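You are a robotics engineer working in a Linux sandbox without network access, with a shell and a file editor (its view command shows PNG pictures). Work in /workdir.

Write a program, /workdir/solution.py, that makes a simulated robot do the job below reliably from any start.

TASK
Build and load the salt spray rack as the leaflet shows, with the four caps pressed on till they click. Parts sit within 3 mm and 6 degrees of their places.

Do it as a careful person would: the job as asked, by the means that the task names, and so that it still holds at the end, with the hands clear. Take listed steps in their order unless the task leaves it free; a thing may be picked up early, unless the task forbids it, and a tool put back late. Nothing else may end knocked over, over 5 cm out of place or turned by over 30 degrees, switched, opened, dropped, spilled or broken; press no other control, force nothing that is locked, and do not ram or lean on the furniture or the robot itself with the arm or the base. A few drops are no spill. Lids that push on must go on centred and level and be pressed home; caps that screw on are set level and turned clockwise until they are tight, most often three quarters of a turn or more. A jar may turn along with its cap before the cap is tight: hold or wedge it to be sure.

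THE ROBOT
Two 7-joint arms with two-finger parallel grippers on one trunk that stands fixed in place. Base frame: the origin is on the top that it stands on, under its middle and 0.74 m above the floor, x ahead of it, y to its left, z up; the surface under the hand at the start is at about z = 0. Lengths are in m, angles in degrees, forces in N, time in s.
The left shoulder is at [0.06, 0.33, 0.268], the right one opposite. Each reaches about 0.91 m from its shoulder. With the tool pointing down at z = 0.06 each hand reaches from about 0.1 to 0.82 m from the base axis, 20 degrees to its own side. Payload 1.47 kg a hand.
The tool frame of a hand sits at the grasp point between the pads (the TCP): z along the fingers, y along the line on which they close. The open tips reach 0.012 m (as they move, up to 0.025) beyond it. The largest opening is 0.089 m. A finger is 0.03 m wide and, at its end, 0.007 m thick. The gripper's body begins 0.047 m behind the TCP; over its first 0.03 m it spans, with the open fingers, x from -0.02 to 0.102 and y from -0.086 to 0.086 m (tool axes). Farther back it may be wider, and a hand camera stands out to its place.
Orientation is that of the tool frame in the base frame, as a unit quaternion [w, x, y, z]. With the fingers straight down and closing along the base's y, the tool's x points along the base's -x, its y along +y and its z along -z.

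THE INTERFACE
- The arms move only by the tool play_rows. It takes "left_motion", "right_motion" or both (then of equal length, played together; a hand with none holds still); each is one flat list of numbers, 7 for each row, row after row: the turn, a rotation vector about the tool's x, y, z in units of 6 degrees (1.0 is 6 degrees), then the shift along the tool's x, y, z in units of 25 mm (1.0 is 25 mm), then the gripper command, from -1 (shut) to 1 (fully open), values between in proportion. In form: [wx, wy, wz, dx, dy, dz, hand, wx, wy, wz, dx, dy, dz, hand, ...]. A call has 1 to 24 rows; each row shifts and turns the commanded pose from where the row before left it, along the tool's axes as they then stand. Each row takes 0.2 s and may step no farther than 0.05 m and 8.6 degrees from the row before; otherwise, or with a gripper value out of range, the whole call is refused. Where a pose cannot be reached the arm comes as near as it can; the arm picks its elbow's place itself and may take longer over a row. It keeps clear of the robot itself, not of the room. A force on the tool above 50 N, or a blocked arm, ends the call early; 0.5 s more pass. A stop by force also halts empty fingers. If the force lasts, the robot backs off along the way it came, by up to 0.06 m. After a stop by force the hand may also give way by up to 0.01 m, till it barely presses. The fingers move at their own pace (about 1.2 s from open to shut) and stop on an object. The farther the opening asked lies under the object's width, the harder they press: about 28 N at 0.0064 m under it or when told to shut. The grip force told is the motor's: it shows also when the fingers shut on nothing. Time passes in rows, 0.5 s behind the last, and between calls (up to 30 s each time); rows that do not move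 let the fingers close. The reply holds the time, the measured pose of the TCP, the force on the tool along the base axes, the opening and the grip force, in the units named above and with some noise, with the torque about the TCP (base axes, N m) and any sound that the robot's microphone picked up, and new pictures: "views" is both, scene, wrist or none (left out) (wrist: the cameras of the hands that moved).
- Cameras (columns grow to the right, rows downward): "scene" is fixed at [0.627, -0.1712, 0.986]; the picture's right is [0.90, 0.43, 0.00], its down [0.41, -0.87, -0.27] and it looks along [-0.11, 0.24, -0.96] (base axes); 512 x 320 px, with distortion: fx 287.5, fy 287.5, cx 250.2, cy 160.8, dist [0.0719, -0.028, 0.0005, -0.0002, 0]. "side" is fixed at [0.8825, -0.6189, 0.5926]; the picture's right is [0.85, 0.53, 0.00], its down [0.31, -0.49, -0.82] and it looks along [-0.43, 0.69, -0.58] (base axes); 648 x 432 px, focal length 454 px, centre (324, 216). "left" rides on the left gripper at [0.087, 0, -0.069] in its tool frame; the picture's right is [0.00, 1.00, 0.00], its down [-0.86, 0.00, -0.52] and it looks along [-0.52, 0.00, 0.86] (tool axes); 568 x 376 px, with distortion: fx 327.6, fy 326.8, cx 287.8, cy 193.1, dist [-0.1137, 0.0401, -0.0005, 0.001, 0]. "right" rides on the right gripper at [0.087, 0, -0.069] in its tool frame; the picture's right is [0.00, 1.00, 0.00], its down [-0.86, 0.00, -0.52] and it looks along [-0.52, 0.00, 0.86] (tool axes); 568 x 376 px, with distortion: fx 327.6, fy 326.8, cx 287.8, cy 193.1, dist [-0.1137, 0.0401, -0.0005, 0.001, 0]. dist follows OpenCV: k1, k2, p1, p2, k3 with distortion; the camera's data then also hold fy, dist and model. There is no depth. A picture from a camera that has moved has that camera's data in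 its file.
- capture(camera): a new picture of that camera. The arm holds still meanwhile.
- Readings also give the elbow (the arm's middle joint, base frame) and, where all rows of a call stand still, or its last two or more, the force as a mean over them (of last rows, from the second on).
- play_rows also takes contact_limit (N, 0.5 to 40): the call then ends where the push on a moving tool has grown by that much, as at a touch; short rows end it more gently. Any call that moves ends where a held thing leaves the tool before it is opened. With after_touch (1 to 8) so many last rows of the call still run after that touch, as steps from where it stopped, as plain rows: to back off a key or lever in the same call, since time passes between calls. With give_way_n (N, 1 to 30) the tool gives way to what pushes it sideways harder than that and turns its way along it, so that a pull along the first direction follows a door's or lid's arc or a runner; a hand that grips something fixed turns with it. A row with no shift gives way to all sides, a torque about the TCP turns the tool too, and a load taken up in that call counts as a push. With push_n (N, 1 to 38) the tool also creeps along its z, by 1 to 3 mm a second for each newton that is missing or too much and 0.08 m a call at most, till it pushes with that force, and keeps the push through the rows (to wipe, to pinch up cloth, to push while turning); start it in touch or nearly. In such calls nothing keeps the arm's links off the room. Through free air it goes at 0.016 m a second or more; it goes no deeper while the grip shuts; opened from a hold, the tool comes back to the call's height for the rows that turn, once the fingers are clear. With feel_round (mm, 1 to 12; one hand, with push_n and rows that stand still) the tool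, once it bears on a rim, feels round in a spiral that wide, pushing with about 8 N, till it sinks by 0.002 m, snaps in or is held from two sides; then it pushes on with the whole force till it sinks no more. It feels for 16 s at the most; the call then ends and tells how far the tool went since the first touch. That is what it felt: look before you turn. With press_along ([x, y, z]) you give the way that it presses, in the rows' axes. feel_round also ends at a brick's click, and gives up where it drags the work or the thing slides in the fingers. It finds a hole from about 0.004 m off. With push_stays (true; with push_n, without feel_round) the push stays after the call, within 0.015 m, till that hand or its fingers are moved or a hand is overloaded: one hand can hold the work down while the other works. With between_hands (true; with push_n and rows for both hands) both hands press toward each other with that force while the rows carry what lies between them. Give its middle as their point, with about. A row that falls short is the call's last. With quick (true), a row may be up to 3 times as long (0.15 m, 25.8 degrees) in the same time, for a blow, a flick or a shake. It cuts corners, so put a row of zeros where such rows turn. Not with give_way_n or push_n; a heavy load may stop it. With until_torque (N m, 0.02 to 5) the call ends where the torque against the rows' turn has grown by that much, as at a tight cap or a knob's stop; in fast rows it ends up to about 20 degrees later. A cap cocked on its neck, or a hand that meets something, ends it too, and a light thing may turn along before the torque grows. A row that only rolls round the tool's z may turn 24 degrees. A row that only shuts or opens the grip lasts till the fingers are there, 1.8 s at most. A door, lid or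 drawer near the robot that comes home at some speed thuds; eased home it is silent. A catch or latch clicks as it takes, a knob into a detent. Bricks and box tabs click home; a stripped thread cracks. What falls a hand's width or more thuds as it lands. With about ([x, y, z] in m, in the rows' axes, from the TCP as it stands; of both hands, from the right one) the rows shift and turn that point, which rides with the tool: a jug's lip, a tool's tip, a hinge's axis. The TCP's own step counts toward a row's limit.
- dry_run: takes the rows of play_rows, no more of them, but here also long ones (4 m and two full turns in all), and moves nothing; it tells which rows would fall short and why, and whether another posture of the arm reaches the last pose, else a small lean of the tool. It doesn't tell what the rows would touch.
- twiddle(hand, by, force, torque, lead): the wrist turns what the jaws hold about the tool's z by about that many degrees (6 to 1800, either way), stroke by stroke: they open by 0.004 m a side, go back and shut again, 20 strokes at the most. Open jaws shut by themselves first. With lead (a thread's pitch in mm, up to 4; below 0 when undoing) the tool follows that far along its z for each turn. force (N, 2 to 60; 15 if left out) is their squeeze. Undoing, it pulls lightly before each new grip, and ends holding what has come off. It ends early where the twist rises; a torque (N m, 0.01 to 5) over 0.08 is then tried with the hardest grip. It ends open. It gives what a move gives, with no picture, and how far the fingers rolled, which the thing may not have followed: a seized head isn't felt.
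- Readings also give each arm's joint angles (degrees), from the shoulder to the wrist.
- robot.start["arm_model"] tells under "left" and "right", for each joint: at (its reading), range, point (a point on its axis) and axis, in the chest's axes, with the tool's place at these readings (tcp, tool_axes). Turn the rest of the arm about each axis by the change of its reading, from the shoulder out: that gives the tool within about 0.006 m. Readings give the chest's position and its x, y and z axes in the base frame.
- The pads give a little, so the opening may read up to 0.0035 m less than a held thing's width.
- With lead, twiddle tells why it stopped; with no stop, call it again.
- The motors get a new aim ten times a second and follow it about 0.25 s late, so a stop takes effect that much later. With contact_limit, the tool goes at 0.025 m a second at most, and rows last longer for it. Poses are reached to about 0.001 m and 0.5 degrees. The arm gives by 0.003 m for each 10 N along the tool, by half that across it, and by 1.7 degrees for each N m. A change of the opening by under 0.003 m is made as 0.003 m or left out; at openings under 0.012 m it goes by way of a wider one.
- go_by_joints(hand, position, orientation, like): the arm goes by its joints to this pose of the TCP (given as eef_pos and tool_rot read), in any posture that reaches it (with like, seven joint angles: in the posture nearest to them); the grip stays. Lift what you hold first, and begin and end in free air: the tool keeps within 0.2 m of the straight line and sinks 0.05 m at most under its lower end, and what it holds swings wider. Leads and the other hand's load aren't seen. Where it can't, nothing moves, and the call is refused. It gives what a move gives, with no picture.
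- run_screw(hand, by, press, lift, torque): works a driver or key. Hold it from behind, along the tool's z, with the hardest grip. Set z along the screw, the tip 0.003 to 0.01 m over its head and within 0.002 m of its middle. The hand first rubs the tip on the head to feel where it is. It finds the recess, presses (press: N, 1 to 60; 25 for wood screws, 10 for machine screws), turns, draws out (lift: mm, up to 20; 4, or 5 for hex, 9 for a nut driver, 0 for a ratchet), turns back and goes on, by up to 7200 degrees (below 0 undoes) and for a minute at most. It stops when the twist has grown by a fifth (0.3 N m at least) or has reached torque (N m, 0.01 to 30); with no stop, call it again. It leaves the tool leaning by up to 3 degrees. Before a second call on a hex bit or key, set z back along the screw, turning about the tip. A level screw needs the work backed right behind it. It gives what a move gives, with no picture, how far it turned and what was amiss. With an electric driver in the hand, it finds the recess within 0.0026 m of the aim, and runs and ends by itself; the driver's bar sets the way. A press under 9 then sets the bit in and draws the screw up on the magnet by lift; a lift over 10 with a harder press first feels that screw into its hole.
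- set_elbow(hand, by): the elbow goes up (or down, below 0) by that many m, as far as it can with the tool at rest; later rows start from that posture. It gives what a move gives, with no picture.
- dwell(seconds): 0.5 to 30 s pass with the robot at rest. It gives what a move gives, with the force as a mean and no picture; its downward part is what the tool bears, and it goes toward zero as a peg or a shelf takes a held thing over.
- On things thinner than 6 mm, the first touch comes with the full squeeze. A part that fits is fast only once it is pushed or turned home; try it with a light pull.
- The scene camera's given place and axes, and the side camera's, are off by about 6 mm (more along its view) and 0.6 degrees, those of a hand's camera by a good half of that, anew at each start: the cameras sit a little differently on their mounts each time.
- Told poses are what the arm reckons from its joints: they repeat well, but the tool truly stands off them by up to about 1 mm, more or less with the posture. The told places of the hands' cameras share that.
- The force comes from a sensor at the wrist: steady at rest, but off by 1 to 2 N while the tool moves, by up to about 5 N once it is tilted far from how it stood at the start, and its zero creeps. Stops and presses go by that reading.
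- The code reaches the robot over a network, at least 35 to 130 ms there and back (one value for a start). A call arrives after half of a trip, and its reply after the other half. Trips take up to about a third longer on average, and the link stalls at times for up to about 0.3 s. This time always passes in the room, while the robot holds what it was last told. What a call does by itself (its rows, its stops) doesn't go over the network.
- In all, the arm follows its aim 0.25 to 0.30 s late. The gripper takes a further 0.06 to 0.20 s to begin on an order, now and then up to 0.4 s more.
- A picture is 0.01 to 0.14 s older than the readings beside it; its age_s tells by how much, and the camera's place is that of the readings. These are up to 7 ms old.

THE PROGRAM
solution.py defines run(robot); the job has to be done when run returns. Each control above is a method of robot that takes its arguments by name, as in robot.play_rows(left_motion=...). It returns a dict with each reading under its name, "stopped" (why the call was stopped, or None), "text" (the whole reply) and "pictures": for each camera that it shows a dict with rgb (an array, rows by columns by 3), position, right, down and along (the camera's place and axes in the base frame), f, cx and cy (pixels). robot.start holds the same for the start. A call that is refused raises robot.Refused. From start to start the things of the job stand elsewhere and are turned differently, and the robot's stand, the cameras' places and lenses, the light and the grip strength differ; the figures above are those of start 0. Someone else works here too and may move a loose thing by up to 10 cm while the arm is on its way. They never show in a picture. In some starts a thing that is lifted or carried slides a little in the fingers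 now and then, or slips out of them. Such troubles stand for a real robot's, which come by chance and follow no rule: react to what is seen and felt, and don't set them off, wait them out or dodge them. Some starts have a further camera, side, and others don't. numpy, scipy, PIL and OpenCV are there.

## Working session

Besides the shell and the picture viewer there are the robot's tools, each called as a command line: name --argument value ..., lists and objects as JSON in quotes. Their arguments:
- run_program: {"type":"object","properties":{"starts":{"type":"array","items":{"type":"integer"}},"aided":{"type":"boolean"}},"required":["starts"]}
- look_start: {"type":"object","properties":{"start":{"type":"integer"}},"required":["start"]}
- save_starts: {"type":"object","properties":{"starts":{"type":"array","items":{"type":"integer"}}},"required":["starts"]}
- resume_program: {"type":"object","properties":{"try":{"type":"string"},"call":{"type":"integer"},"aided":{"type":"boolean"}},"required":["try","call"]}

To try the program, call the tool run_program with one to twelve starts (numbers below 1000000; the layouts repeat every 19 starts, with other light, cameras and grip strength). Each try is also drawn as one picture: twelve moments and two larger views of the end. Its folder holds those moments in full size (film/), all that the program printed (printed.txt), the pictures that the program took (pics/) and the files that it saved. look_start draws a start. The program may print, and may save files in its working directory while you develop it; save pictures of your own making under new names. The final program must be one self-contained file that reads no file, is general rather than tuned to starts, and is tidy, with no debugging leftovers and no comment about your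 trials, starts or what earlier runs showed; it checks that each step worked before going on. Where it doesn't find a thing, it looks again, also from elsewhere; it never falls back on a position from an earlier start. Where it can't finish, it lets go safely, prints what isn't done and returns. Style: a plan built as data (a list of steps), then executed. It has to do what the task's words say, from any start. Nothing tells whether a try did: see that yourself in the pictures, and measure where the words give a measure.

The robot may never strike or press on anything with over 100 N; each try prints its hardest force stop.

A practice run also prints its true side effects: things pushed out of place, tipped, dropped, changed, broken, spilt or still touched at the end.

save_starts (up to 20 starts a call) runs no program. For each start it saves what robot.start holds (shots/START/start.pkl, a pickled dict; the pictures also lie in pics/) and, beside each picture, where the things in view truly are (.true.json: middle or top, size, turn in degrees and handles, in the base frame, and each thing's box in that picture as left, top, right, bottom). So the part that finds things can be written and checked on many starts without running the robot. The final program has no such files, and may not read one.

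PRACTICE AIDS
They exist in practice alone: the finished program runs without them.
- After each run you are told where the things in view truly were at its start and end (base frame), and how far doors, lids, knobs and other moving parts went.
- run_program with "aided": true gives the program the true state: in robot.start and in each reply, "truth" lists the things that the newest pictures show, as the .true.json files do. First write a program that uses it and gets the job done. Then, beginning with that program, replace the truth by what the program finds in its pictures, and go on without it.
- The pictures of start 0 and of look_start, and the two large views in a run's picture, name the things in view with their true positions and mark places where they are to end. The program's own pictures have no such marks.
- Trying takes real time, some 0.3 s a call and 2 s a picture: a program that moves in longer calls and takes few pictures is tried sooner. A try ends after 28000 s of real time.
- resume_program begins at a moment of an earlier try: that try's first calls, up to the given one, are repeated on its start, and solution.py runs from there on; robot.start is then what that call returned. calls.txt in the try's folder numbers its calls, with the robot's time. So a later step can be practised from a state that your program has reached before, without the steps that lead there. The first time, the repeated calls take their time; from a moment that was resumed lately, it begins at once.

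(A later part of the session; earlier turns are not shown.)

View /workdir/tmp/side0.png

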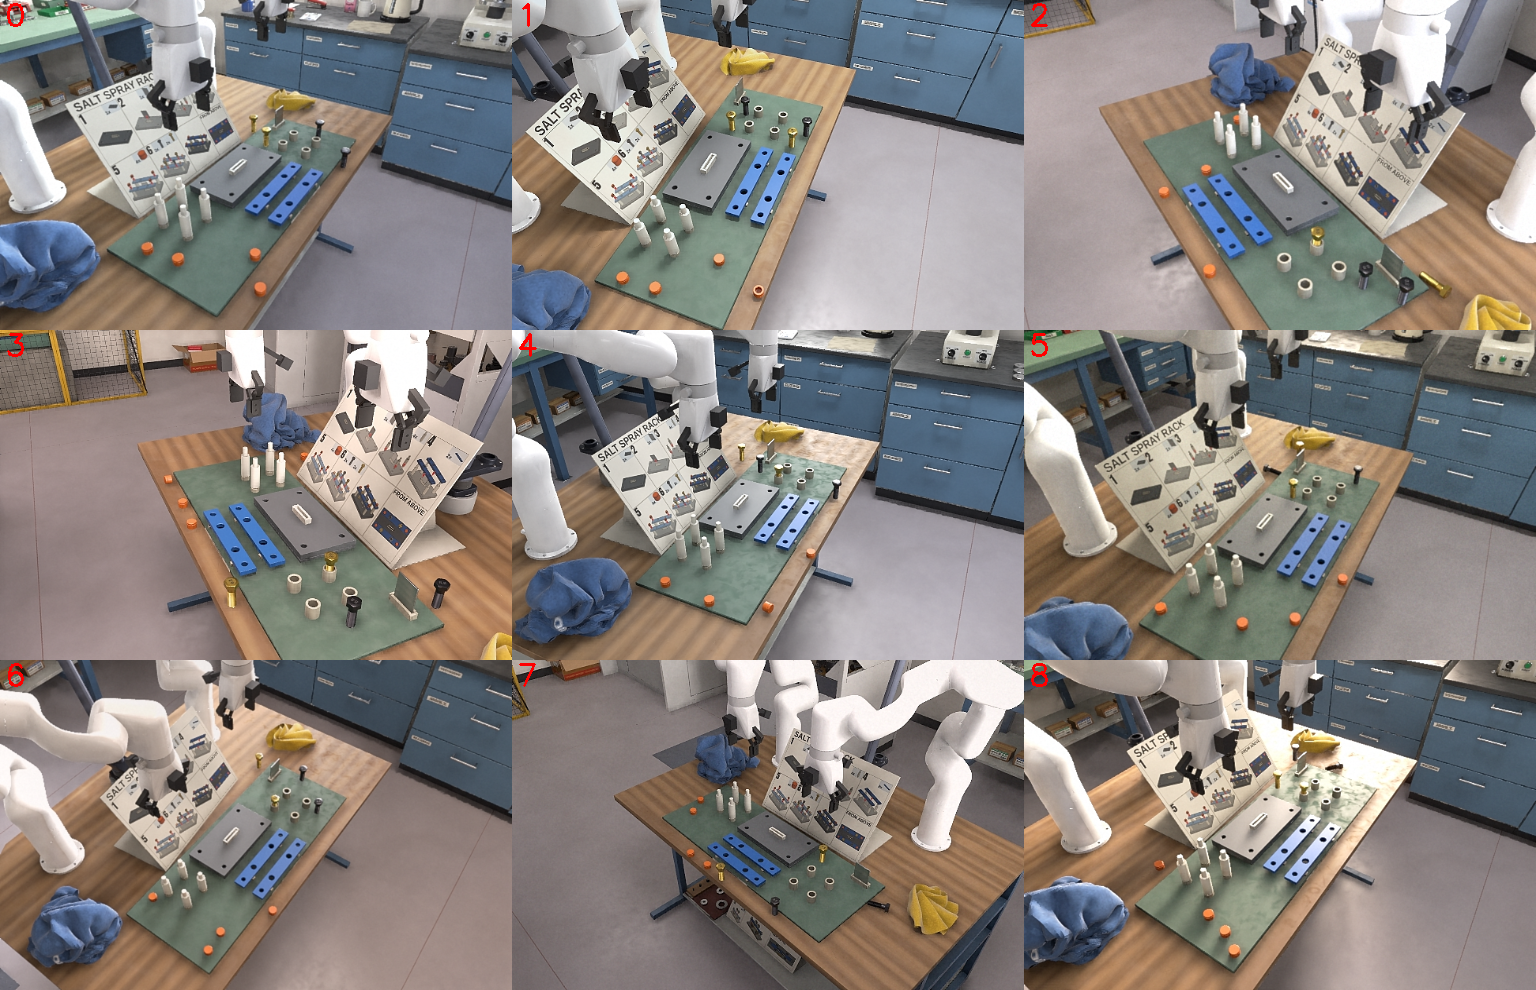

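View /workdir/tmp/side1.png

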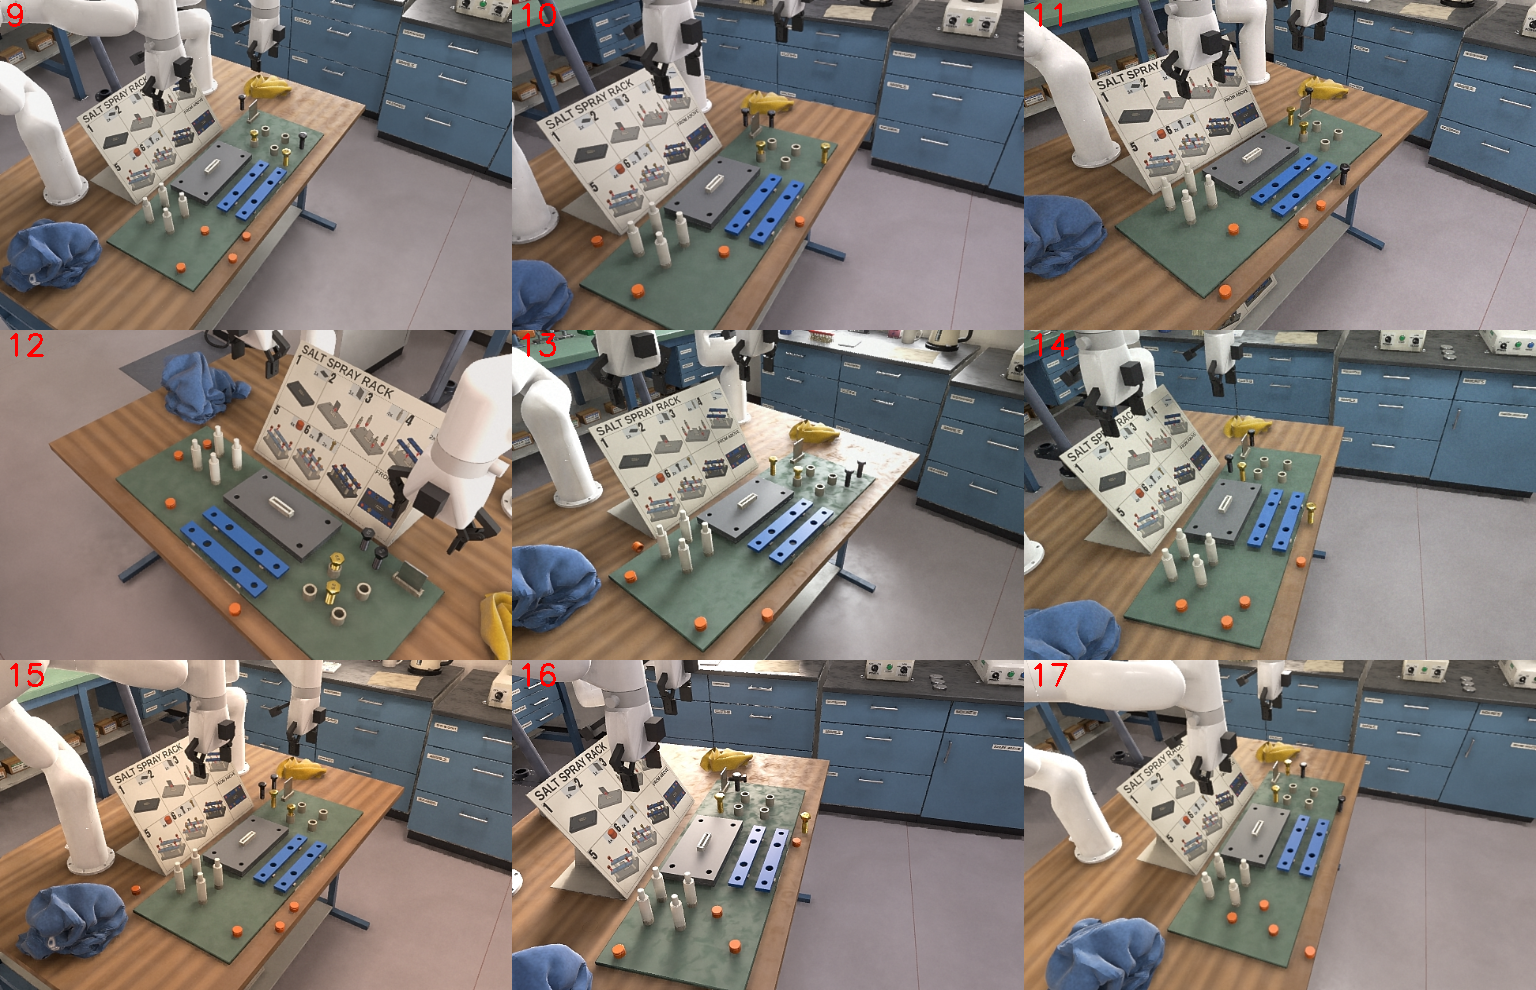

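View /workdir/tmp/scene0.png

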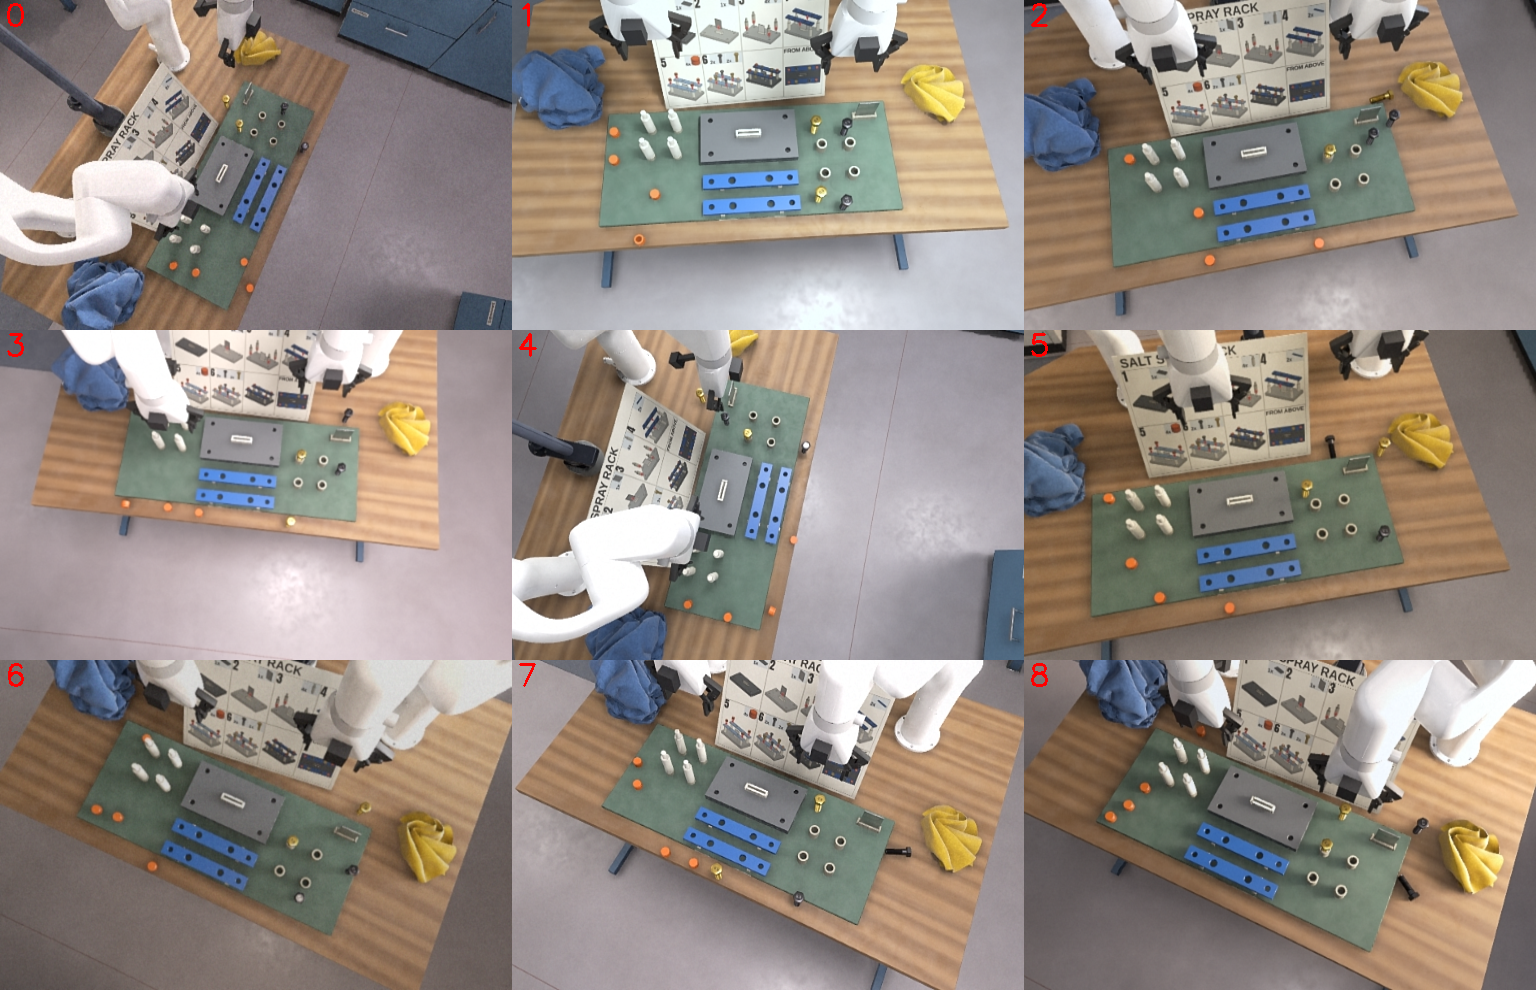

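```bash
cd /workdir; python3 -c "
import json,glob
for s in range(19):
    seen={}
    for f in glob.glob(f'shots/{s}/pics/*.true.json'):
        for t in json.load(open(f))['things']:
            seen[(t['name'],tuple(t['centre']))]=t
    print('==',s)
    by={}
    for (n,c),t in sorted(seen.items()):
        by.setdefault(n,[]).append('(%.3f %.3f %.3f y%d t%d)'%(*c,t['yaw'],t['tilt']))
    for n,v in by.items(): print('  ',n[:14],*v)
"
```

```text
== 0
   black oxide sp (0.535 0.302 0.040 y54 t0) (0.656 0.204 0.030 y-18 t0)
   hanging rail (0.553 0.000 0.023 y90 t0) (0.615 0.000 0.023 y90 t0)
   post cap (0.431 -0.318 0.019 y105 t0) (0.504 -0.306 0.019 y44 t0) (0.627 -0.214 0.019 y8 t0) (0.675 -0.273 0.009 y25 t0)
   rack post (0.405 -0.245 0.058 y90 t0) (0.405 -0.180 0.058 y90 t0) (0.475 -0.245 0.058 y90 t0) (0.475 -0.180 0.058 y90 t0)
   salt spray rac (0.241 -0.044 0.133 y89 t0)
   steel coupon (0.395 0.300 0.045 y90 t0)
   yellow zinc sp (0.335 0.240 0.030 y-120 t0) (0.421 0.175 0.040 y109 t0)
== 1
   black oxide sp (0.439 0.192 0.040 y-38 t0) (0.629 0.166 0.040 y-143 t0)
   hanging rail (0.553 -0.050 0.023 y90 t0) (0.615 -0.050 0.023 y90 t0)
   post cap (0.408 -0.387 0.019 y106 t0) (0.482 -0.383 0.019 y66 t0) (0.574 -0.280 0.019 y49 t0) (0.676 -0.313 0.009 y35 t180)
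   rack post (0.405 -0.295 0.058 y90 t0) (0.405 -0.230 0.058 y90 t0) (0.475 -0.295 0.058 y90 t0) (0.475 -0.230 0.058 y90 t0)
   salt spray rac (0.237 -0.056 0.133 y92 t0)
   steel coupon (0.395 0.250 0.045 y90 t0)
   yellow zinc sp (0.428 0.117 0.040 y167 t0) (0.606 0.110 0.040 y149 t0)
== 2
   black oxide sp (0.416 0.356 0.040 y81 t0) (0.453 0.294 0.040 y17 t0)
   hanging rail (0.553 0.000 0.023 y90 t0) (0.615 0.000 0.023 y90 t0)
   post cap (0.393 -0.304 0.019 y2 t0) (0.556 -0.153 0.019 y37 t0) (0.666 -0.141 0.009 y-77 t0) (0.674 0.115 0.009 y-149 t0)
   rack post (0.405 -0.245 0.058 y90 t0) (0.405 -0.180 0.058 y90 t0) (0.475 -0.245 0.058 y90 t0) (0.475 -0.180 0.058 y90 t0)
   salt spray rac (0.246 0.008 0.133 y91 t0)
   steel coupon (0.395 0.300 0.045 y90 t0)
   yellow zinc sp (0.336 0.358 0.010 y4 t85) (0.475 0.180 0.040 y90 t0)
== 3
   black oxide sp (0.278 0.263 0.030 y173 t0) (0.452 0.248 0.040 y-38 t0)
   hanging rail (0.503 -0.050 0.023 y90 t0) (0.565 -0.050 0.023 y90 t0)
   post cap (0.219 -0.353 0.009 y-162 t0) (0.609 -0.245 0.009 y-12 t0) (0.613 -0.371 0.011 y92 t86) (0.614 -0.152 0.009 y-40 t0)
   rack base (0.390 -0.050 0.029 y90 t0)
   rack post (0.355 -0.295 0.058 y90 t0) (0.355 -0.230 0.058 y90 t0) (0.425 -0.295 0.058 y90 t0) (0.425 -0.230 0.058 y90 t0)
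   steel coupon (0.345 0.250 0.045 y90 t0)
   yellow zinc sp (0.425 0.130 0.040 y90 t0) (0.618 0.115 0.030 y-56 t0)
== 4
   black oxide sp (0.396 0.215 0.040 y146 t0) (0.657 0.187 0.030 y35 t0)
   hanging rail (0.553 0.000 0.023 y90 t0) (0.615 0.000 0.023 y90 t0)
   post cap (0.420 -0.336 0.019 y103 t0) (0.541 -0.344 0.019 y66 t0) (0.663 -0.300 0.011 y-99 t86) (0.683 -0.090 0.009 y101 t0)
   rack post (0.405 -0.245 0.058 y90 t0) (0.405 -0.180 0.058 y90 t0) (0.475 -0.245 0.058 y90 t0) (0.475 -0.180 0.058 y90 t0)
   salt spray rac (0.244 -0.042 0.133 y91 t0)
   steel coupon (0.395 0.300 0.045 y90 t0)
   yellow zinc sp (0.300 0.273 0.030 y-155 t0) (0.475 0.180 0.040 y90 t0)
== 5
   black oxide sp (0.320 0.157 0.010 y178 t85) (0.576 0.216 0.040 y-69 t0)
   hanging rail (0.553 -0.100 0.023 y90 t0) (0.615 -0.100 0.023 y90 t0)
   post cap (0.373 -0.415 0.019 y-116 t0) (0.541 -0.366 0.019 y-126 t0) (0.628 -0.306 0.019 y-28 t0) (0.674 -0.156 0.009 y-121 t0)
   rack post (0.405 -0.345 0.058 y90 t0) (0.405 -0.280 0.058 y90 t0) (0.475 -0.345 0.058 y90 t0) (0.475 -0.280 0.058 y90 t0)
   salt spray rac (0.230 -0.110 0.133 y90 t0)
   steel coupon (0.395 0.200 0.045 y90 t0)
   yellow zinc sp (0.353 0.279 0.030 y95 t0) (0.438 0.063 0.040 y78 t0)
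== 6
   black oxide sp (0.478 0.341 0.040 y-109 t0) (0.591 0.247 0.040 y69 t0)
   hanging rail (0.553 0.000 0.023 y90 t0) (0.615 0.000 0.023 y90 t0)
   post cap (0.381 -0.282 0.019 y-96 t0) (0.597 -0.257 0.019 y133 t0) (0.602 -0.315 0.019 y-66 t0) (0.671 -0.122 0.009 y86 t0)
   rack post (0.405 -0.245 0.058 y90 t0) (0.405 -0.180 0.058 y90 t0) (0.475 -0.245 0.058 y90 t0) (0.475 -0.180 0.058 y90 t0)
   salt spray rac (0.227 0.004 0.133 y97 t0)
   steel coupon (0.395 0.300 0.045 y90 t0)
   yellow zinc sp (0.321 0.314 0.030 y51 t0) (0.475 0.180 0.040 y90 t0)
== 7
   black oxide sp (0.427 0.390 0.010 y19 t85) (0.653 0.210 0.030 y130 t0)
   hanging rail (0.553 0.000 0.023 y90 t0) (0.615 0.000 0.023 y90 t0)
   post cap (0.490 -0.337 0.019 y139 t0) (0.549 -0.301 0.019 y100 t0) (0.673 -0.063 0.009 y88 t0) (0.678 -0.142 0.009 y166 t0)
   rack base (0.440 0.000 0.029 y90 t0)
   rack post (0.405 -0.245 0.058 y90 t0) (0.405 -0.180 0.058 y90 t0) (0.475 -0.245 0.058 y90 t0) (0.475 -0.180 0.058 y90 t0)
   steel coupon (0.395 0.300 0.045 y90 t0)
   yellow zinc sp (0.407 0.163 0.040 y-55 t0) (0.675 0.007 0.030 y-67 t0)
== 8
   black oxide sp (0.329 0.315 0.030 y47 t0) (0.469 0.339 0.010 y146 t85)
   hanging rail (0.553 -0.050 0.023 y90 t0) (0.615 -0.050 0.023 y90 t0)
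   post cap (0.309 -0.296 0.009 y126 t0) (0.516 -0.341 0.019 y92 t0) (0.573 -0.353 0.019 y-59 t0) (0.617 -0.377 0.019 y68 t0)
   rack base (0.440 -0.050 0.029 y90 t0)
   rack post (0.405 -0.295 0.058 y90 t0) (0.405 -0.230 0.058 y90 t0) (0.475 -0.295 0.058 y90 t0) (0.475 -0.230 0.058 y90 t0)
   steel coupon (0.395 0.250 0.045 y90 t0)
   yellow zinc sp (0.376 0.137 0.040 y-105 t0) (0.475 0.130 0.040 y90 t0)
== 9
   black oxide sp (0.274 0.290 0.030 y-36 t0) (0.561 0.200 0.040 y110 t0)
   hanging rail (0.503 -0.050 0.023 y90 t0) (0.565 -0.050 0.023 y90 t0)
   post cap (0.507 -0.249 0.019 y-33 t0) (0.528 -0.377 0.019 y-169 t0) (0.608 -0.201 0.009 y-135 t0) (0.617 -0.280 0.009 y145 t0)
   rack post (0.355 -0.295 0.058 y90 t0) (0.355 -0.230 0.058 y90 t0) (0.425 -0.295 0.058 y90 t0) (0.425 -0.230 0.058 y90 t0)
   salt spray rac (0.185 -0.054 0.133 y89 t0)
   steel coupon (0.345 0.250 0.045 y90 t0)
   yellow zinc sp (0.425 0.130 0.040 y90 t0) (0.557 0.102 0.040 y38 t0)
== 10
   black oxide sp (0.284 0.298 0.030 y-142 t0) (0.365 0.320 0.030 y-36 t0)
   hanging rail (0.503 -0.050 0.023 y90 t0) (0.565 -0.050 0.023 y90 t0)
   post cap (0.248 -0.306 0.009 y82 t0) (0.423 -0.376 0.019 y-152 t0) (0.517 -0.218 0.019 y63 t0) (0.619 -0.053 0.009 y33 t0)
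   rack post (0.355 -0.295 0.058 y90 t0) (0.355 -0.230 0.058 y90 t0) (0.425 -0.295 0.058 y90 t0) (0.425 -0.230 0.058 y90 t0)
   salt spray rac (0.185 -0.055 0.133 y89 t0)
   steel coupon (0.345 0.250 0.045 y90 t0)
   yellow zinc sp (0.425 0.130 0.040 y90 t0) (0.586 0.197 0.040 y13 t0)
== 11
   black oxide sp (0.349 0.289 0.030 y-172 t0) (0.665 -0.010 0.030 y145 t0)
   hanging rail (0.553 -0.100 0.023 y90 t0) (0.615 -0.100 0.023 y90 t0)
   post cap (0.571 -0.309 0.019 y85 t0) (0.663 -0.427 0.009 y1 t0) (0.671 -0.120 0.009 y46 t0) (0.673 -0.193 0.009 y-29 t0)
   rack post (0.405 -0.345 0.058 y90 t0) (0.405 -0.280 0.058 y90 t0) (0.475 -0.345 0.058 y90 t0) (0.475 -0.280 0.058 y90 t0)
   salt spray rac (0.236 -0.125 0.133 y88 t0)
   steel coupon (0.395 0.200 0.045 y90 t0)
   yellow zinc sp (0.393 0.128 0.040 y-151 t0) (0.475 0.080 0.040 y90 t0)
== 12
   black oxide sp (0.431 0.134 0.040 y35 t0) (0.451 0.180 0.040 y-170 t0)
   hanging rail (0.603 -0.050 0.023 y90 t0) (0.665 -0.050 0.023 y90 t0)
   post cap (0.457 -0.340 0.019 y41 t0) (0.536 -0.357 0.019 y67 t0) (0.648 -0.243 0.019 y-173 t0) (0.722 0.051 0.009 y50 t0)
   rack post (0.455 -0.295 0.058 y90 t0) (0.455 -0.230 0.058 y90 t0) (0.525 -0.295 0.058 y90 t0) (0.525 -0.230 0.058 y90 t0)
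   salt spray rac (0.286 -0.042 0.133 y89 t0)
   steel coupon (0.445 0.250 0.045 y90 t0)
   yellow zinc sp (0.525 0.130 0.040 y90 t0) (0.580 0.165 0.040 y-119 t0)
== 13
   black oxide sp (0.642 0.164 0.040 y59 t0) (0.647 0.230 0.040 y-145 t0)
   hanging rail (0.603 -0.100 0.023 y90 t0) (0.665 -0.100 0.023 y90 t0)
   post cap (0.379 -0.366 0.011 y89 t86) (0.451 -0.436 0.019 y80 t0) (0.652 -0.427 0.019 y109 t0) (0.733 -0.329 0.009 y32 t0)
   rack post (0.455 -0.345 0.058 y90 t0) (0.455 -0.280 0.058 y90 t0) (0.525 -0.345 0.058 y90 t0) (0.525 -0.280 0.058 y90 t0)
   salt spray rac (0.279 -0.113 0.133 y92 t0)
   steel coupon (0.445 0.200 0.045 y90 t0)
   yellow zinc sp (0.436 0.081 0.040 y166 t0) (0.525 0.080 0.040 y90 t0)
== 14
   black oxide sp (0.431 0.143 0.040 y-66 t0) (0.442 0.332 0.030 y-167 t0)
   hanging rail (0.603 -0.050 0.023 y90 t0) (0.665 -0.050 0.023 y90 t0)
   post cap (0.510 -0.363 0.019 y-34 t0) (0.614 -0.378 0.019 y-130 t0) (0.633 -0.324 0.019 y158 t0) (0.721 -0.178 0.009 y-17 t0)
   rack post (0.455 -0.295 0.058 y90 t0) (0.455 -0.230 0.058 y90 t0) (0.525 -0.295 0.058 y90 t0) (0.525 -0.230 0.058 y90 t0)
   salt spray rac (0.277 -0.021 0.133 y88 t0)
   steel coupon (0.445 0.250 0.045 y90 t0)
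   yellow zinc sp (0.484 0.107 0.040 y159 t0) (0.715 -0.024 0.030 y70 t0)
== 15
   black oxide sp (0.269 0.213 0.030 y120 t0) (0.273 0.280 0.030 y-149 t0)
   hanging rail (0.503 -0.050 0.023 y90 t0) (0.565 -0.050 0.023 y90 t0)
   post cap (0.257 -0.354 0.009 y-44 t0) (0.557 -0.334 0.019 y0 t0) (0.620 -0.186 0.009 y128 t0) (0.625 -0.261 0.009 y52 t0)
   rack post (0.355 -0.295 0.058 y90 t0) (0.355 -0.230 0.058 y90 t0) (0.425 -0.295 0.058 y90 t0) (0.425 -0.230 0.058 y90 t0)
   salt spray rac (0.182 -0.058 0.133 y90 t0)
   steel coupon (0.345 0.250 0.045 y90 t0)
   yellow zinc sp (0.336 0.175 0.040 y-1 t0) (0.425 0.130 0.040 y90 t0)
== 16
   black oxide sp (0.463 0.277 0.010 y10 t85) (0.485 0.205 0.040 y162 t0)
   hanging rail (0.603 -0.100 0.023 y90 t0) (0.665 -0.100 0.023 y90 t0)
   post cap (0.438 -0.432 0.019 y48 t0) (0.587 -0.295 0.019 y152 t0) (0.649 -0.372 0.019 y-100 t0) (0.707 -0.011 0.009 y-170 t0)
   rack post (0.455 -0.345 0.058 y90 t0) (0.455 -0.280 0.058 y90 t0) (0.525 -0.345 0.058 y90 t0) (0.525 -0.280 0.058 y90 t0)
   salt spray rac (0.280 -0.084 0.133 y90 t0)
   steel coupon (0.445 0.200 0.045 y90 t0)
   yellow zinc sp (0.472 0.078 0.040 y48 t0) (0.719 0.049 0.030 y-157 t0)
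== 17
   black oxide sp (0.534 0.199 0.040 y-21 t0) (0.700 0.053 0.030 y-163 t0)
   hanging rail (0.603 -0.150 0.023 y90 t0) (0.665 -0.150 0.023 y90 t0)
   post cap (0.535 -0.440 0.019 y37 t0) (0.594 -0.384 0.019 y48 t0) (0.637 -0.441 0.019 y-142 t0) (0.728 -0.462 0.009 y-45 t0)
   rack post (0.455 -0.395 0.058 y90 t0) (0.455 -0.330 0.058 y90 t0) (0.525 -0.395 0.058 y90 t0) (0.525 -0.330 0.058 y90 t0)
   salt spray rac (0.292 -0.129 0.133 y89 t0)
   steel coupon (0.445 0.150 0.045 y90 t0)
   yellow zinc sp (0.476 0.199 0.040 y177 t0) (0.486 0.028 0.040 y-134 t0)
== 18
   black oxide sp (0.354 0.157 0.040 y153 t0) (0.601 0.123 0.030 y-30 t0)
   hanging rail (0.503 -0.050 0.023 y90 t0) (0.565 -0.050 0.023 y90 t0)
   post cap (0.388 -0.364 0.019 y-31 t0) (0.507 -0.332 0.019 y-149 t0) (0.520 -0.385 0.019 y-73 t0) (0.618 -0.139 0.009 y-127 t0)
   rack base (0.390 -0.050 0.029 y90 t0)
   rack post (0.355 -0.295 0.058 y90 t0) (0.355 -0.230 0.058 y90 t0) (0.425 -0.295 0.058 y90 t0) (0.425 -0.230 0.058 y90 t0)
   steel coupon (0.345 0.250 0.045 y90 t0)
   yellow zinc sp (0.368 0.110 0.040 y-61 t0) (0.521 0.167 0.040 y100 t0)
```

```bash
cd /workdir; python3 -c "
import pickle,cv2,numpy as np,json
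ims=[]
for s in (12,3,13,2):
    d=pickle.load(open(f'shots/{s}/start.pkl','rb'))
    t=[t for t in json.load(open(f'shots/{s}/pics/000_side.true.json'))['things'] if 'leaf' in t['name']][0]
    b=t['box']; im=d['pictures']['side']['rgb'][max(b[1],0):b[3],max(b[0],0):b[2],::-1]
    ims.append(cv2.resize(im,(800,700),interpolation=cv2.INTER_CUBIC))
cv2.imwrite('tmp/leaf.png',np.vstack([np.hstack(ims[:2]),np.hstack(ims[2:])]))
"
```

```text
Traceback (most recent call last):
  File "<string>", line 6, in <module>
    t=[t for t in json.load(open(f'shots/{s}/pics/000_side.true.json'))['things'] if 'leaf' in t['name']][0]
      ~~~~~~~~~~~~~~~~~~~~~~~~~~~~~~~~~~~~~~~~~~~~~~~~~~~~~~~~~~~~~~~~~~~~~~~~~~~~~~~~~~~~~~~~~~~~~~~~~~~^^^
IndexError: list index out of range
```

View /workdir/tmp/leaf.png

```text
The path /workdir/tmp/leaf.png does not exist. Please provide a valid path.
```

```bash
cd /workdir; python3 -c "
import pickle,cv2,numpy as np,json
ims=[]
for s,b in ((12,(300,10,580,290)),(3,(360,60,620,320)),(13,(90,60,330,300)),(2,(300,30,590,320))):
    d=pickle.load(open(f'shots/{s}/start.pkl','rb'))
    im=d['pictures']['side']['rgb'][max(b[1],0):b[3],max(b[0],0):b[2],::-1]
    ims.append(cv2.resize(im,(800,800),interpolation=cv2.INTER_CUBIC))
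cv2.imwrite('tmp/leaf.png',np.vstack([np.hstack(ims[:2]),np.hstack(ims[2:])]))
"
```

```text
(no output)
```

View /workdir/tmp/leaf.png

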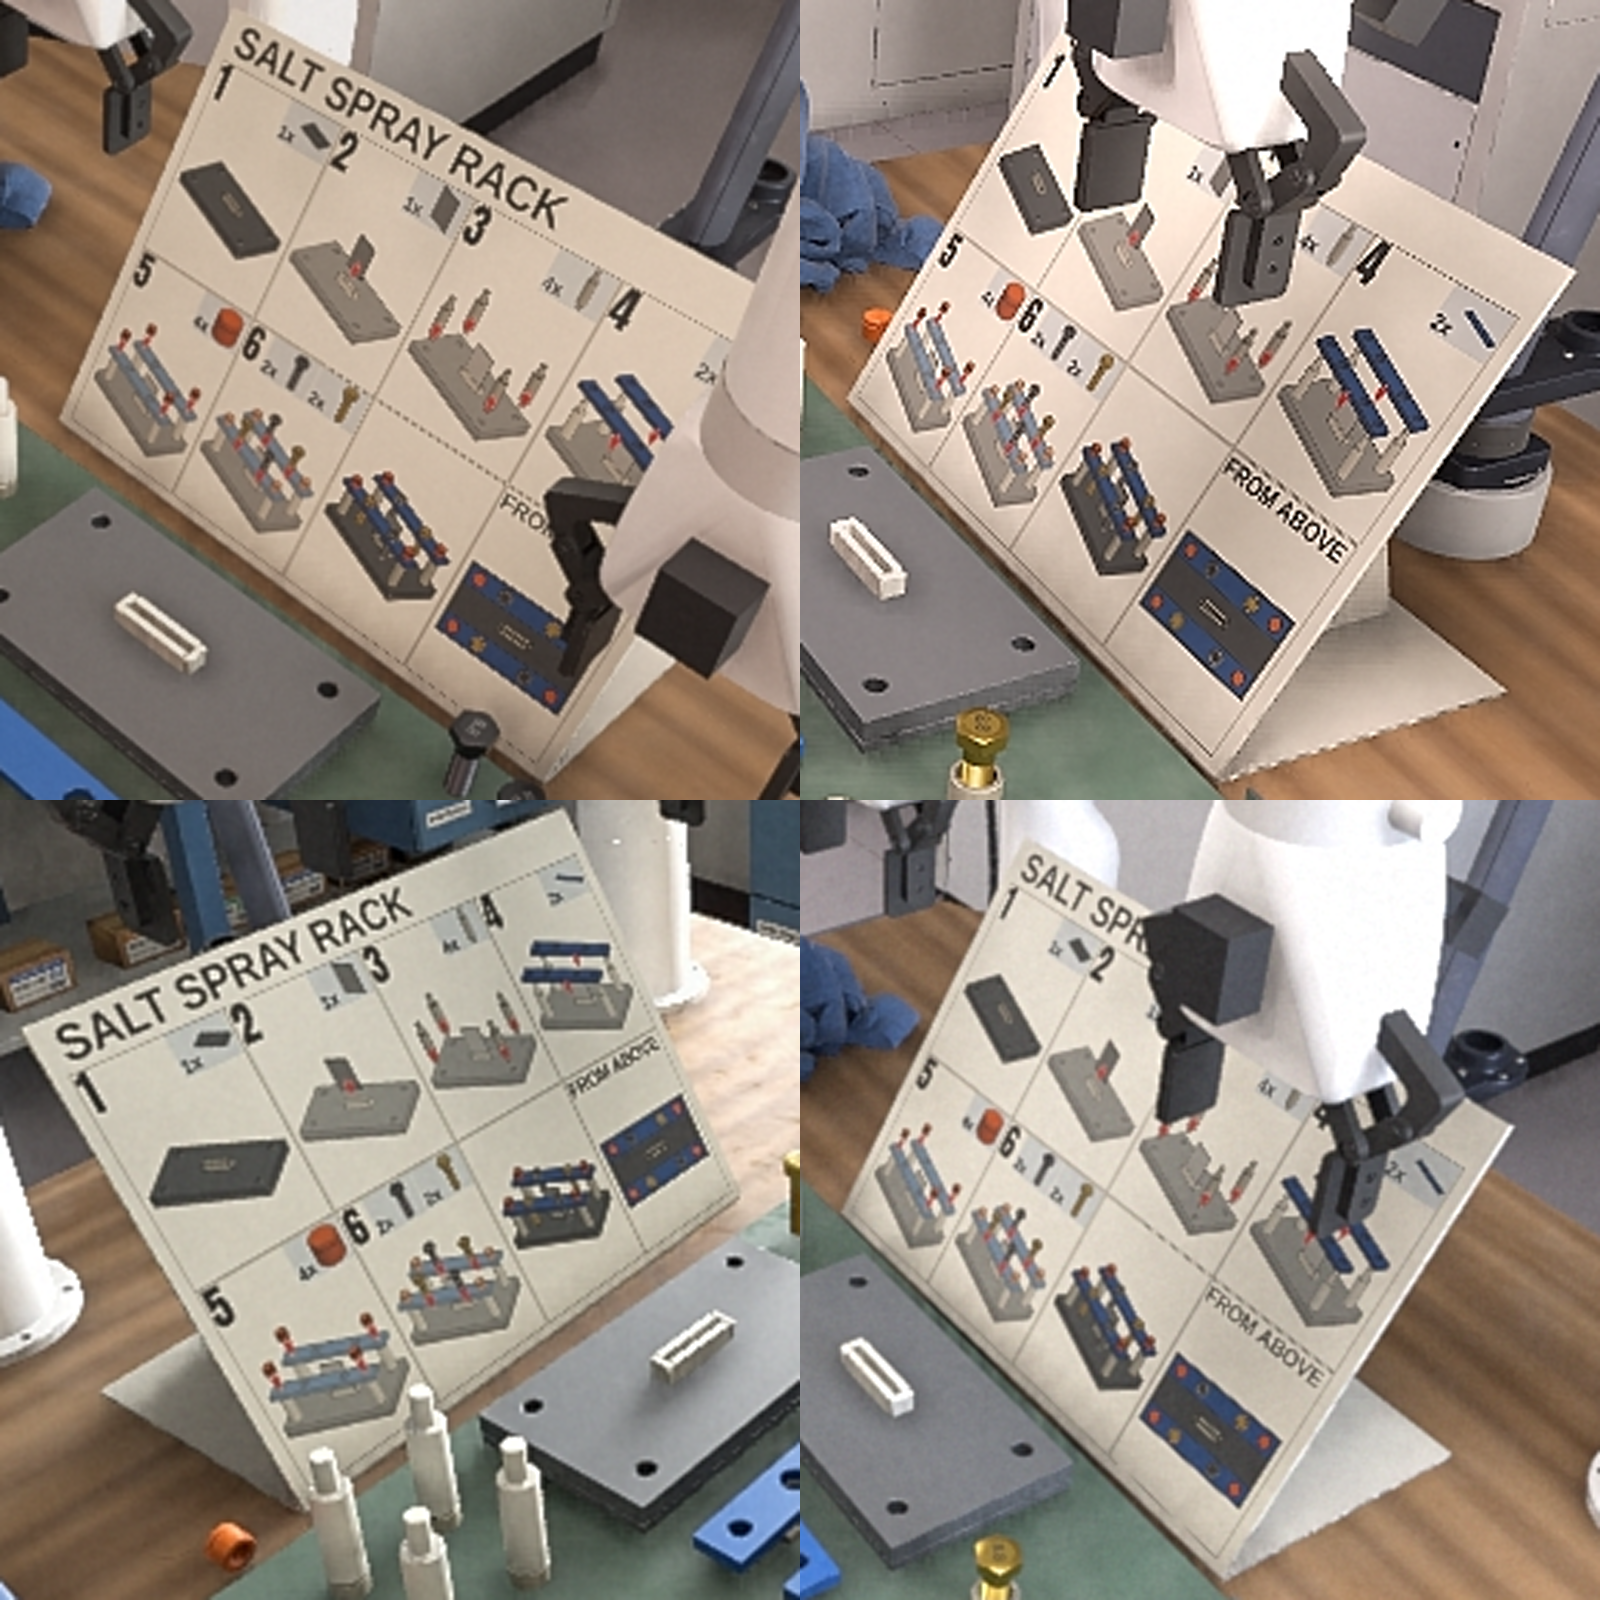

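```bash
cd /workdir; cat > tmp/geo.py <<'E'
import numpy as np,cv2,pickle,json,glob
def proj(p,P):
    P=np.atleast_2d(P)-p['position']
    R=np.array([p['right'],p['down'],p['along']])
    c=P@R.T; x=c[:,0]/c[:,2]; y=c[:,1]/c[:,2]
    d=p.get('dist',np.zeros(5)); r2=x*x+y*y
    k=1+d[0]*r2+d[1]*r2**2+d[4]*r2**3
    xd=x*k+2*d[2]*x*y+d[3]*(r2+2*x*x); yd=y*k+d[2]*(r2+2*y*y)+2*d[3]*x*y
    return np.stack([p['f']*xd+p['cx'],p.get('fy',p['f'])*yd+p['cy']],1)
def truth(s):
    seen={}
    for f in glob.glob(f'/workdir/shots/{s}/pics/*.true.json'):
        for t in json.load(open(f))['things']: seen[(t['name'],tuple(t['centre']))]=t
    return list(seen.values())
def start(s): return pickle.load(open(f'/workdir/shots/{s}/start.pkl','rb'))
E
python3 -c "
import sys; sys.path.insert(0,'tmp')
from geo import *
ims=[]
for s in range(19):
    d=start(s); T=truth(s)
    L=[t for t in T if 'leaf' in t['name']]
    r=[t for t in T if 'coupon' in t['name']][0]['centre']
    c=np.array(L[0]['centre']) if L else np.array([r[0]-.16,r[1]-.3,.133])
    yaw=np.radians((L[0]['yaw'] if L else 90)-90)
    u,v=np.meshgrid(np.linspace(0.0,.25,250),np.linspace(0.17,-0.02,190))
    X=0.0965-v*np.sin(np.radians(28)); Z=v*np.cos(np.radians(28)); 
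    P=np.stack([c[0]+X*np.cos(yaw)-u*np.sin(yaw),c[1]+X*np.sin(yaw)+u*np.cos(yaw),Z],-1).reshape(-1,3)
    row=[]
    for cam in ('side','scene'):
        p=d['pictures'][cam]; q=proj(p,P).reshape(190,250,2).astype('f4')
        row.append(cv2.remap(p['rgb'][:,:,::-1],q[...,0],q[...,1],cv2.INTER_CUBIC))
    im=np.hstack(row); cv2.putText(im,str(s),(5,25),0,1,(0,0,255),2); ims.append(im)
ims+= [ims[0]*0]*2
cv2.imwrite('tmp/leaf.png',np.vstack([np.hstack(ims[i:i+3]) for i in range(0,21,3)]))
"
```

```text
(no output)
```

View /workdir/tmp/leaf.png

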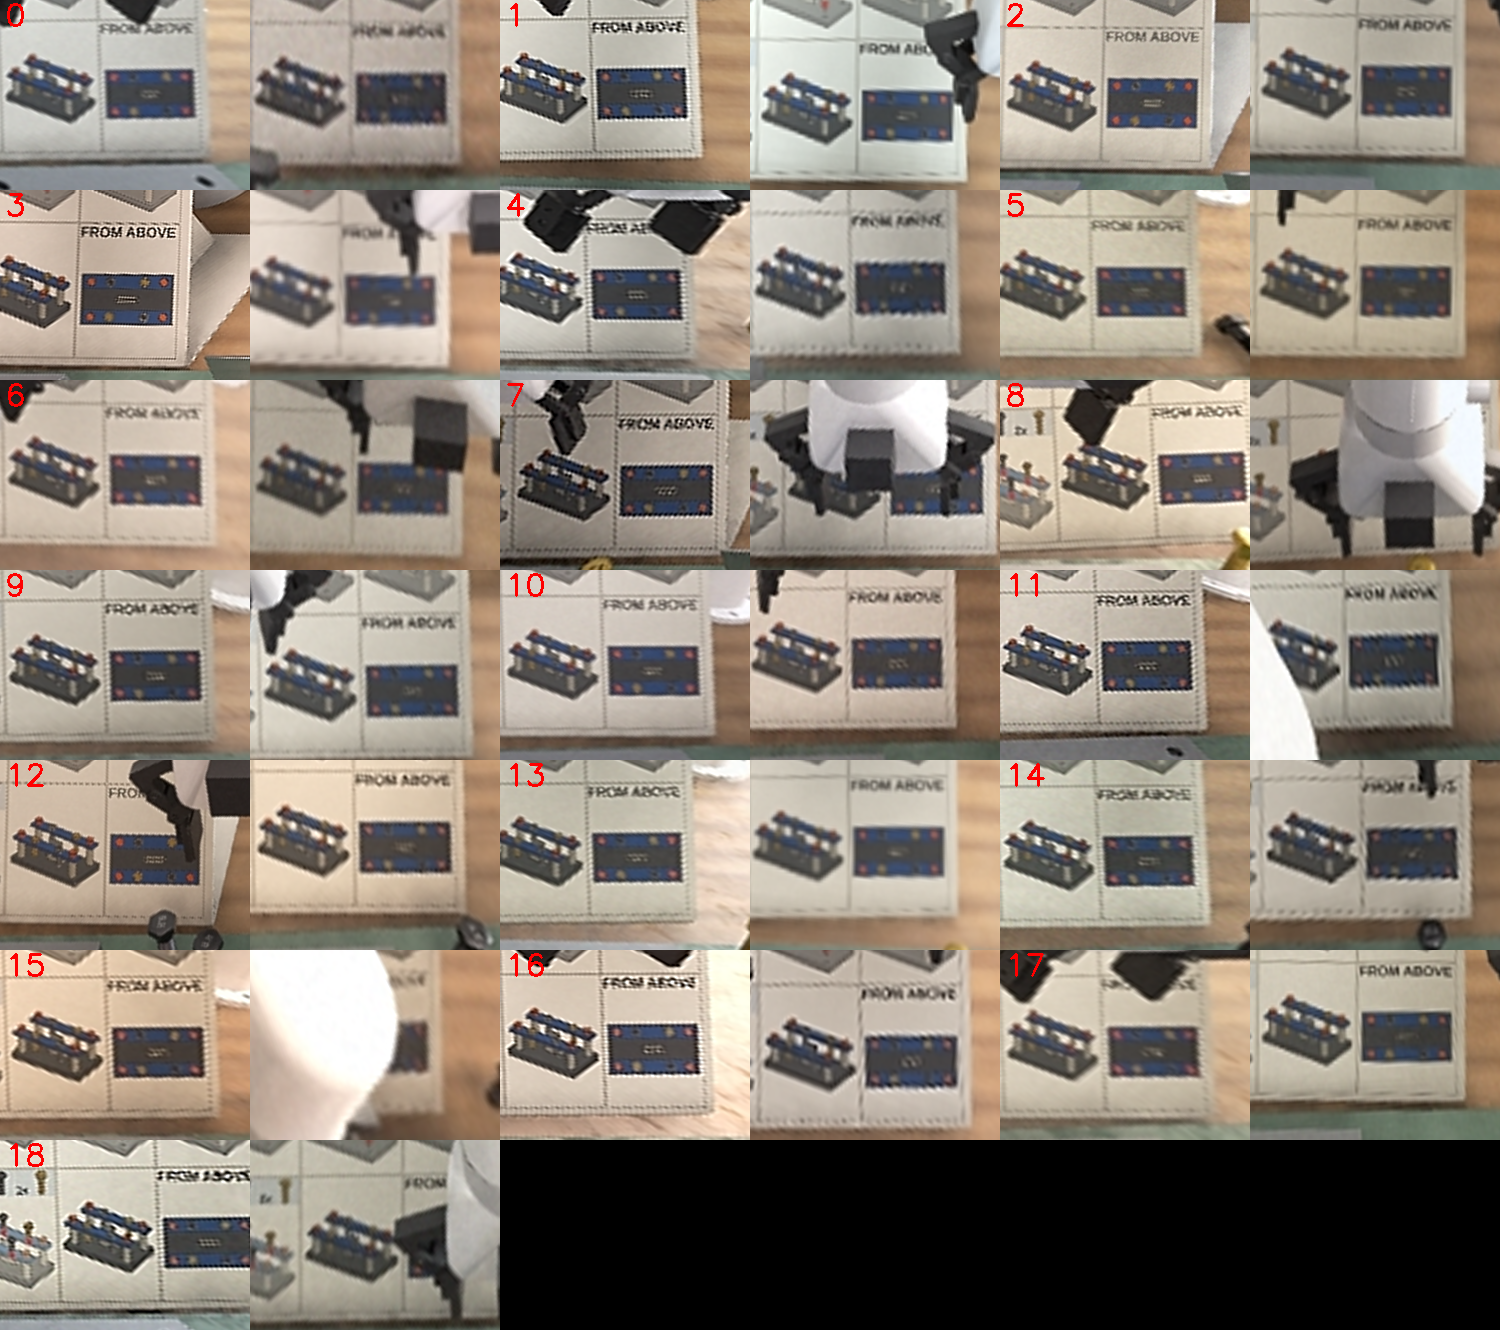

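look_start --start 3

```text
t: 0.0
left_eef_pos: [0.3653, 0.1413, 0.3231]
left_tool_rot: [0.0, 0.0, 1.0, 0.0]
left_ft_force: [0.0, 0.0, 0.0]
left_torque: [0.0, 0.0, 0.0]
left_opening: 0.0888
left_grasp_force: 0.1
left_joint angles: [61.3, -25.9, -23.5, 123.9, -10.2, 80.3, -138.3]
left_elbow: [0.0379, 0.4141, 0.5529]
right_eef_pos: [0.4608, -0.2043, 0.2632]
right_tool_rot: [0.0, 0.0, 1.0, 0.0]
right_ft_force: [0.0, 0.0, 0.0]
right_torque: [0.0, 0.0, 0.0]
right_opening: 0.0888
right_grasp_force: 0.1
right_joint angles: [93.3, -29.8, -64.0, 121.2, -27.5, 74.8, -139.6]
right_elbow: [0.114, -0.453, 0.5341]
chest position: [0.0, 0.0001, 0.268]
chest axes: [[1.0, 0.0004, 0.0], [-0.0004, 1.0, 0.0], [0.0, 0.0, 1.0]]
pictures: runs/002_start3/pics/000_scene.png, runs/002_start3/pics/000_right.png, runs/002_start3/pics/000_left.png, runs/002_start3/pics/000_side.png
```

```bash
cd /workdir; python3 -c "
import cv2,numpy as np
a=[cv2.resize(cv2.imread(f'runs/002_start3/pics/000_{c}.png'),(852,564),interpolation=cv2.INTER_CUBIC) for c in ('scene','side','right','left')]
cv2.imwrite('tmp/v.png',np.vstack([np.hstack(a[:2]),np.hstack(a[2:])]))
"
```

```text
(no output)
```

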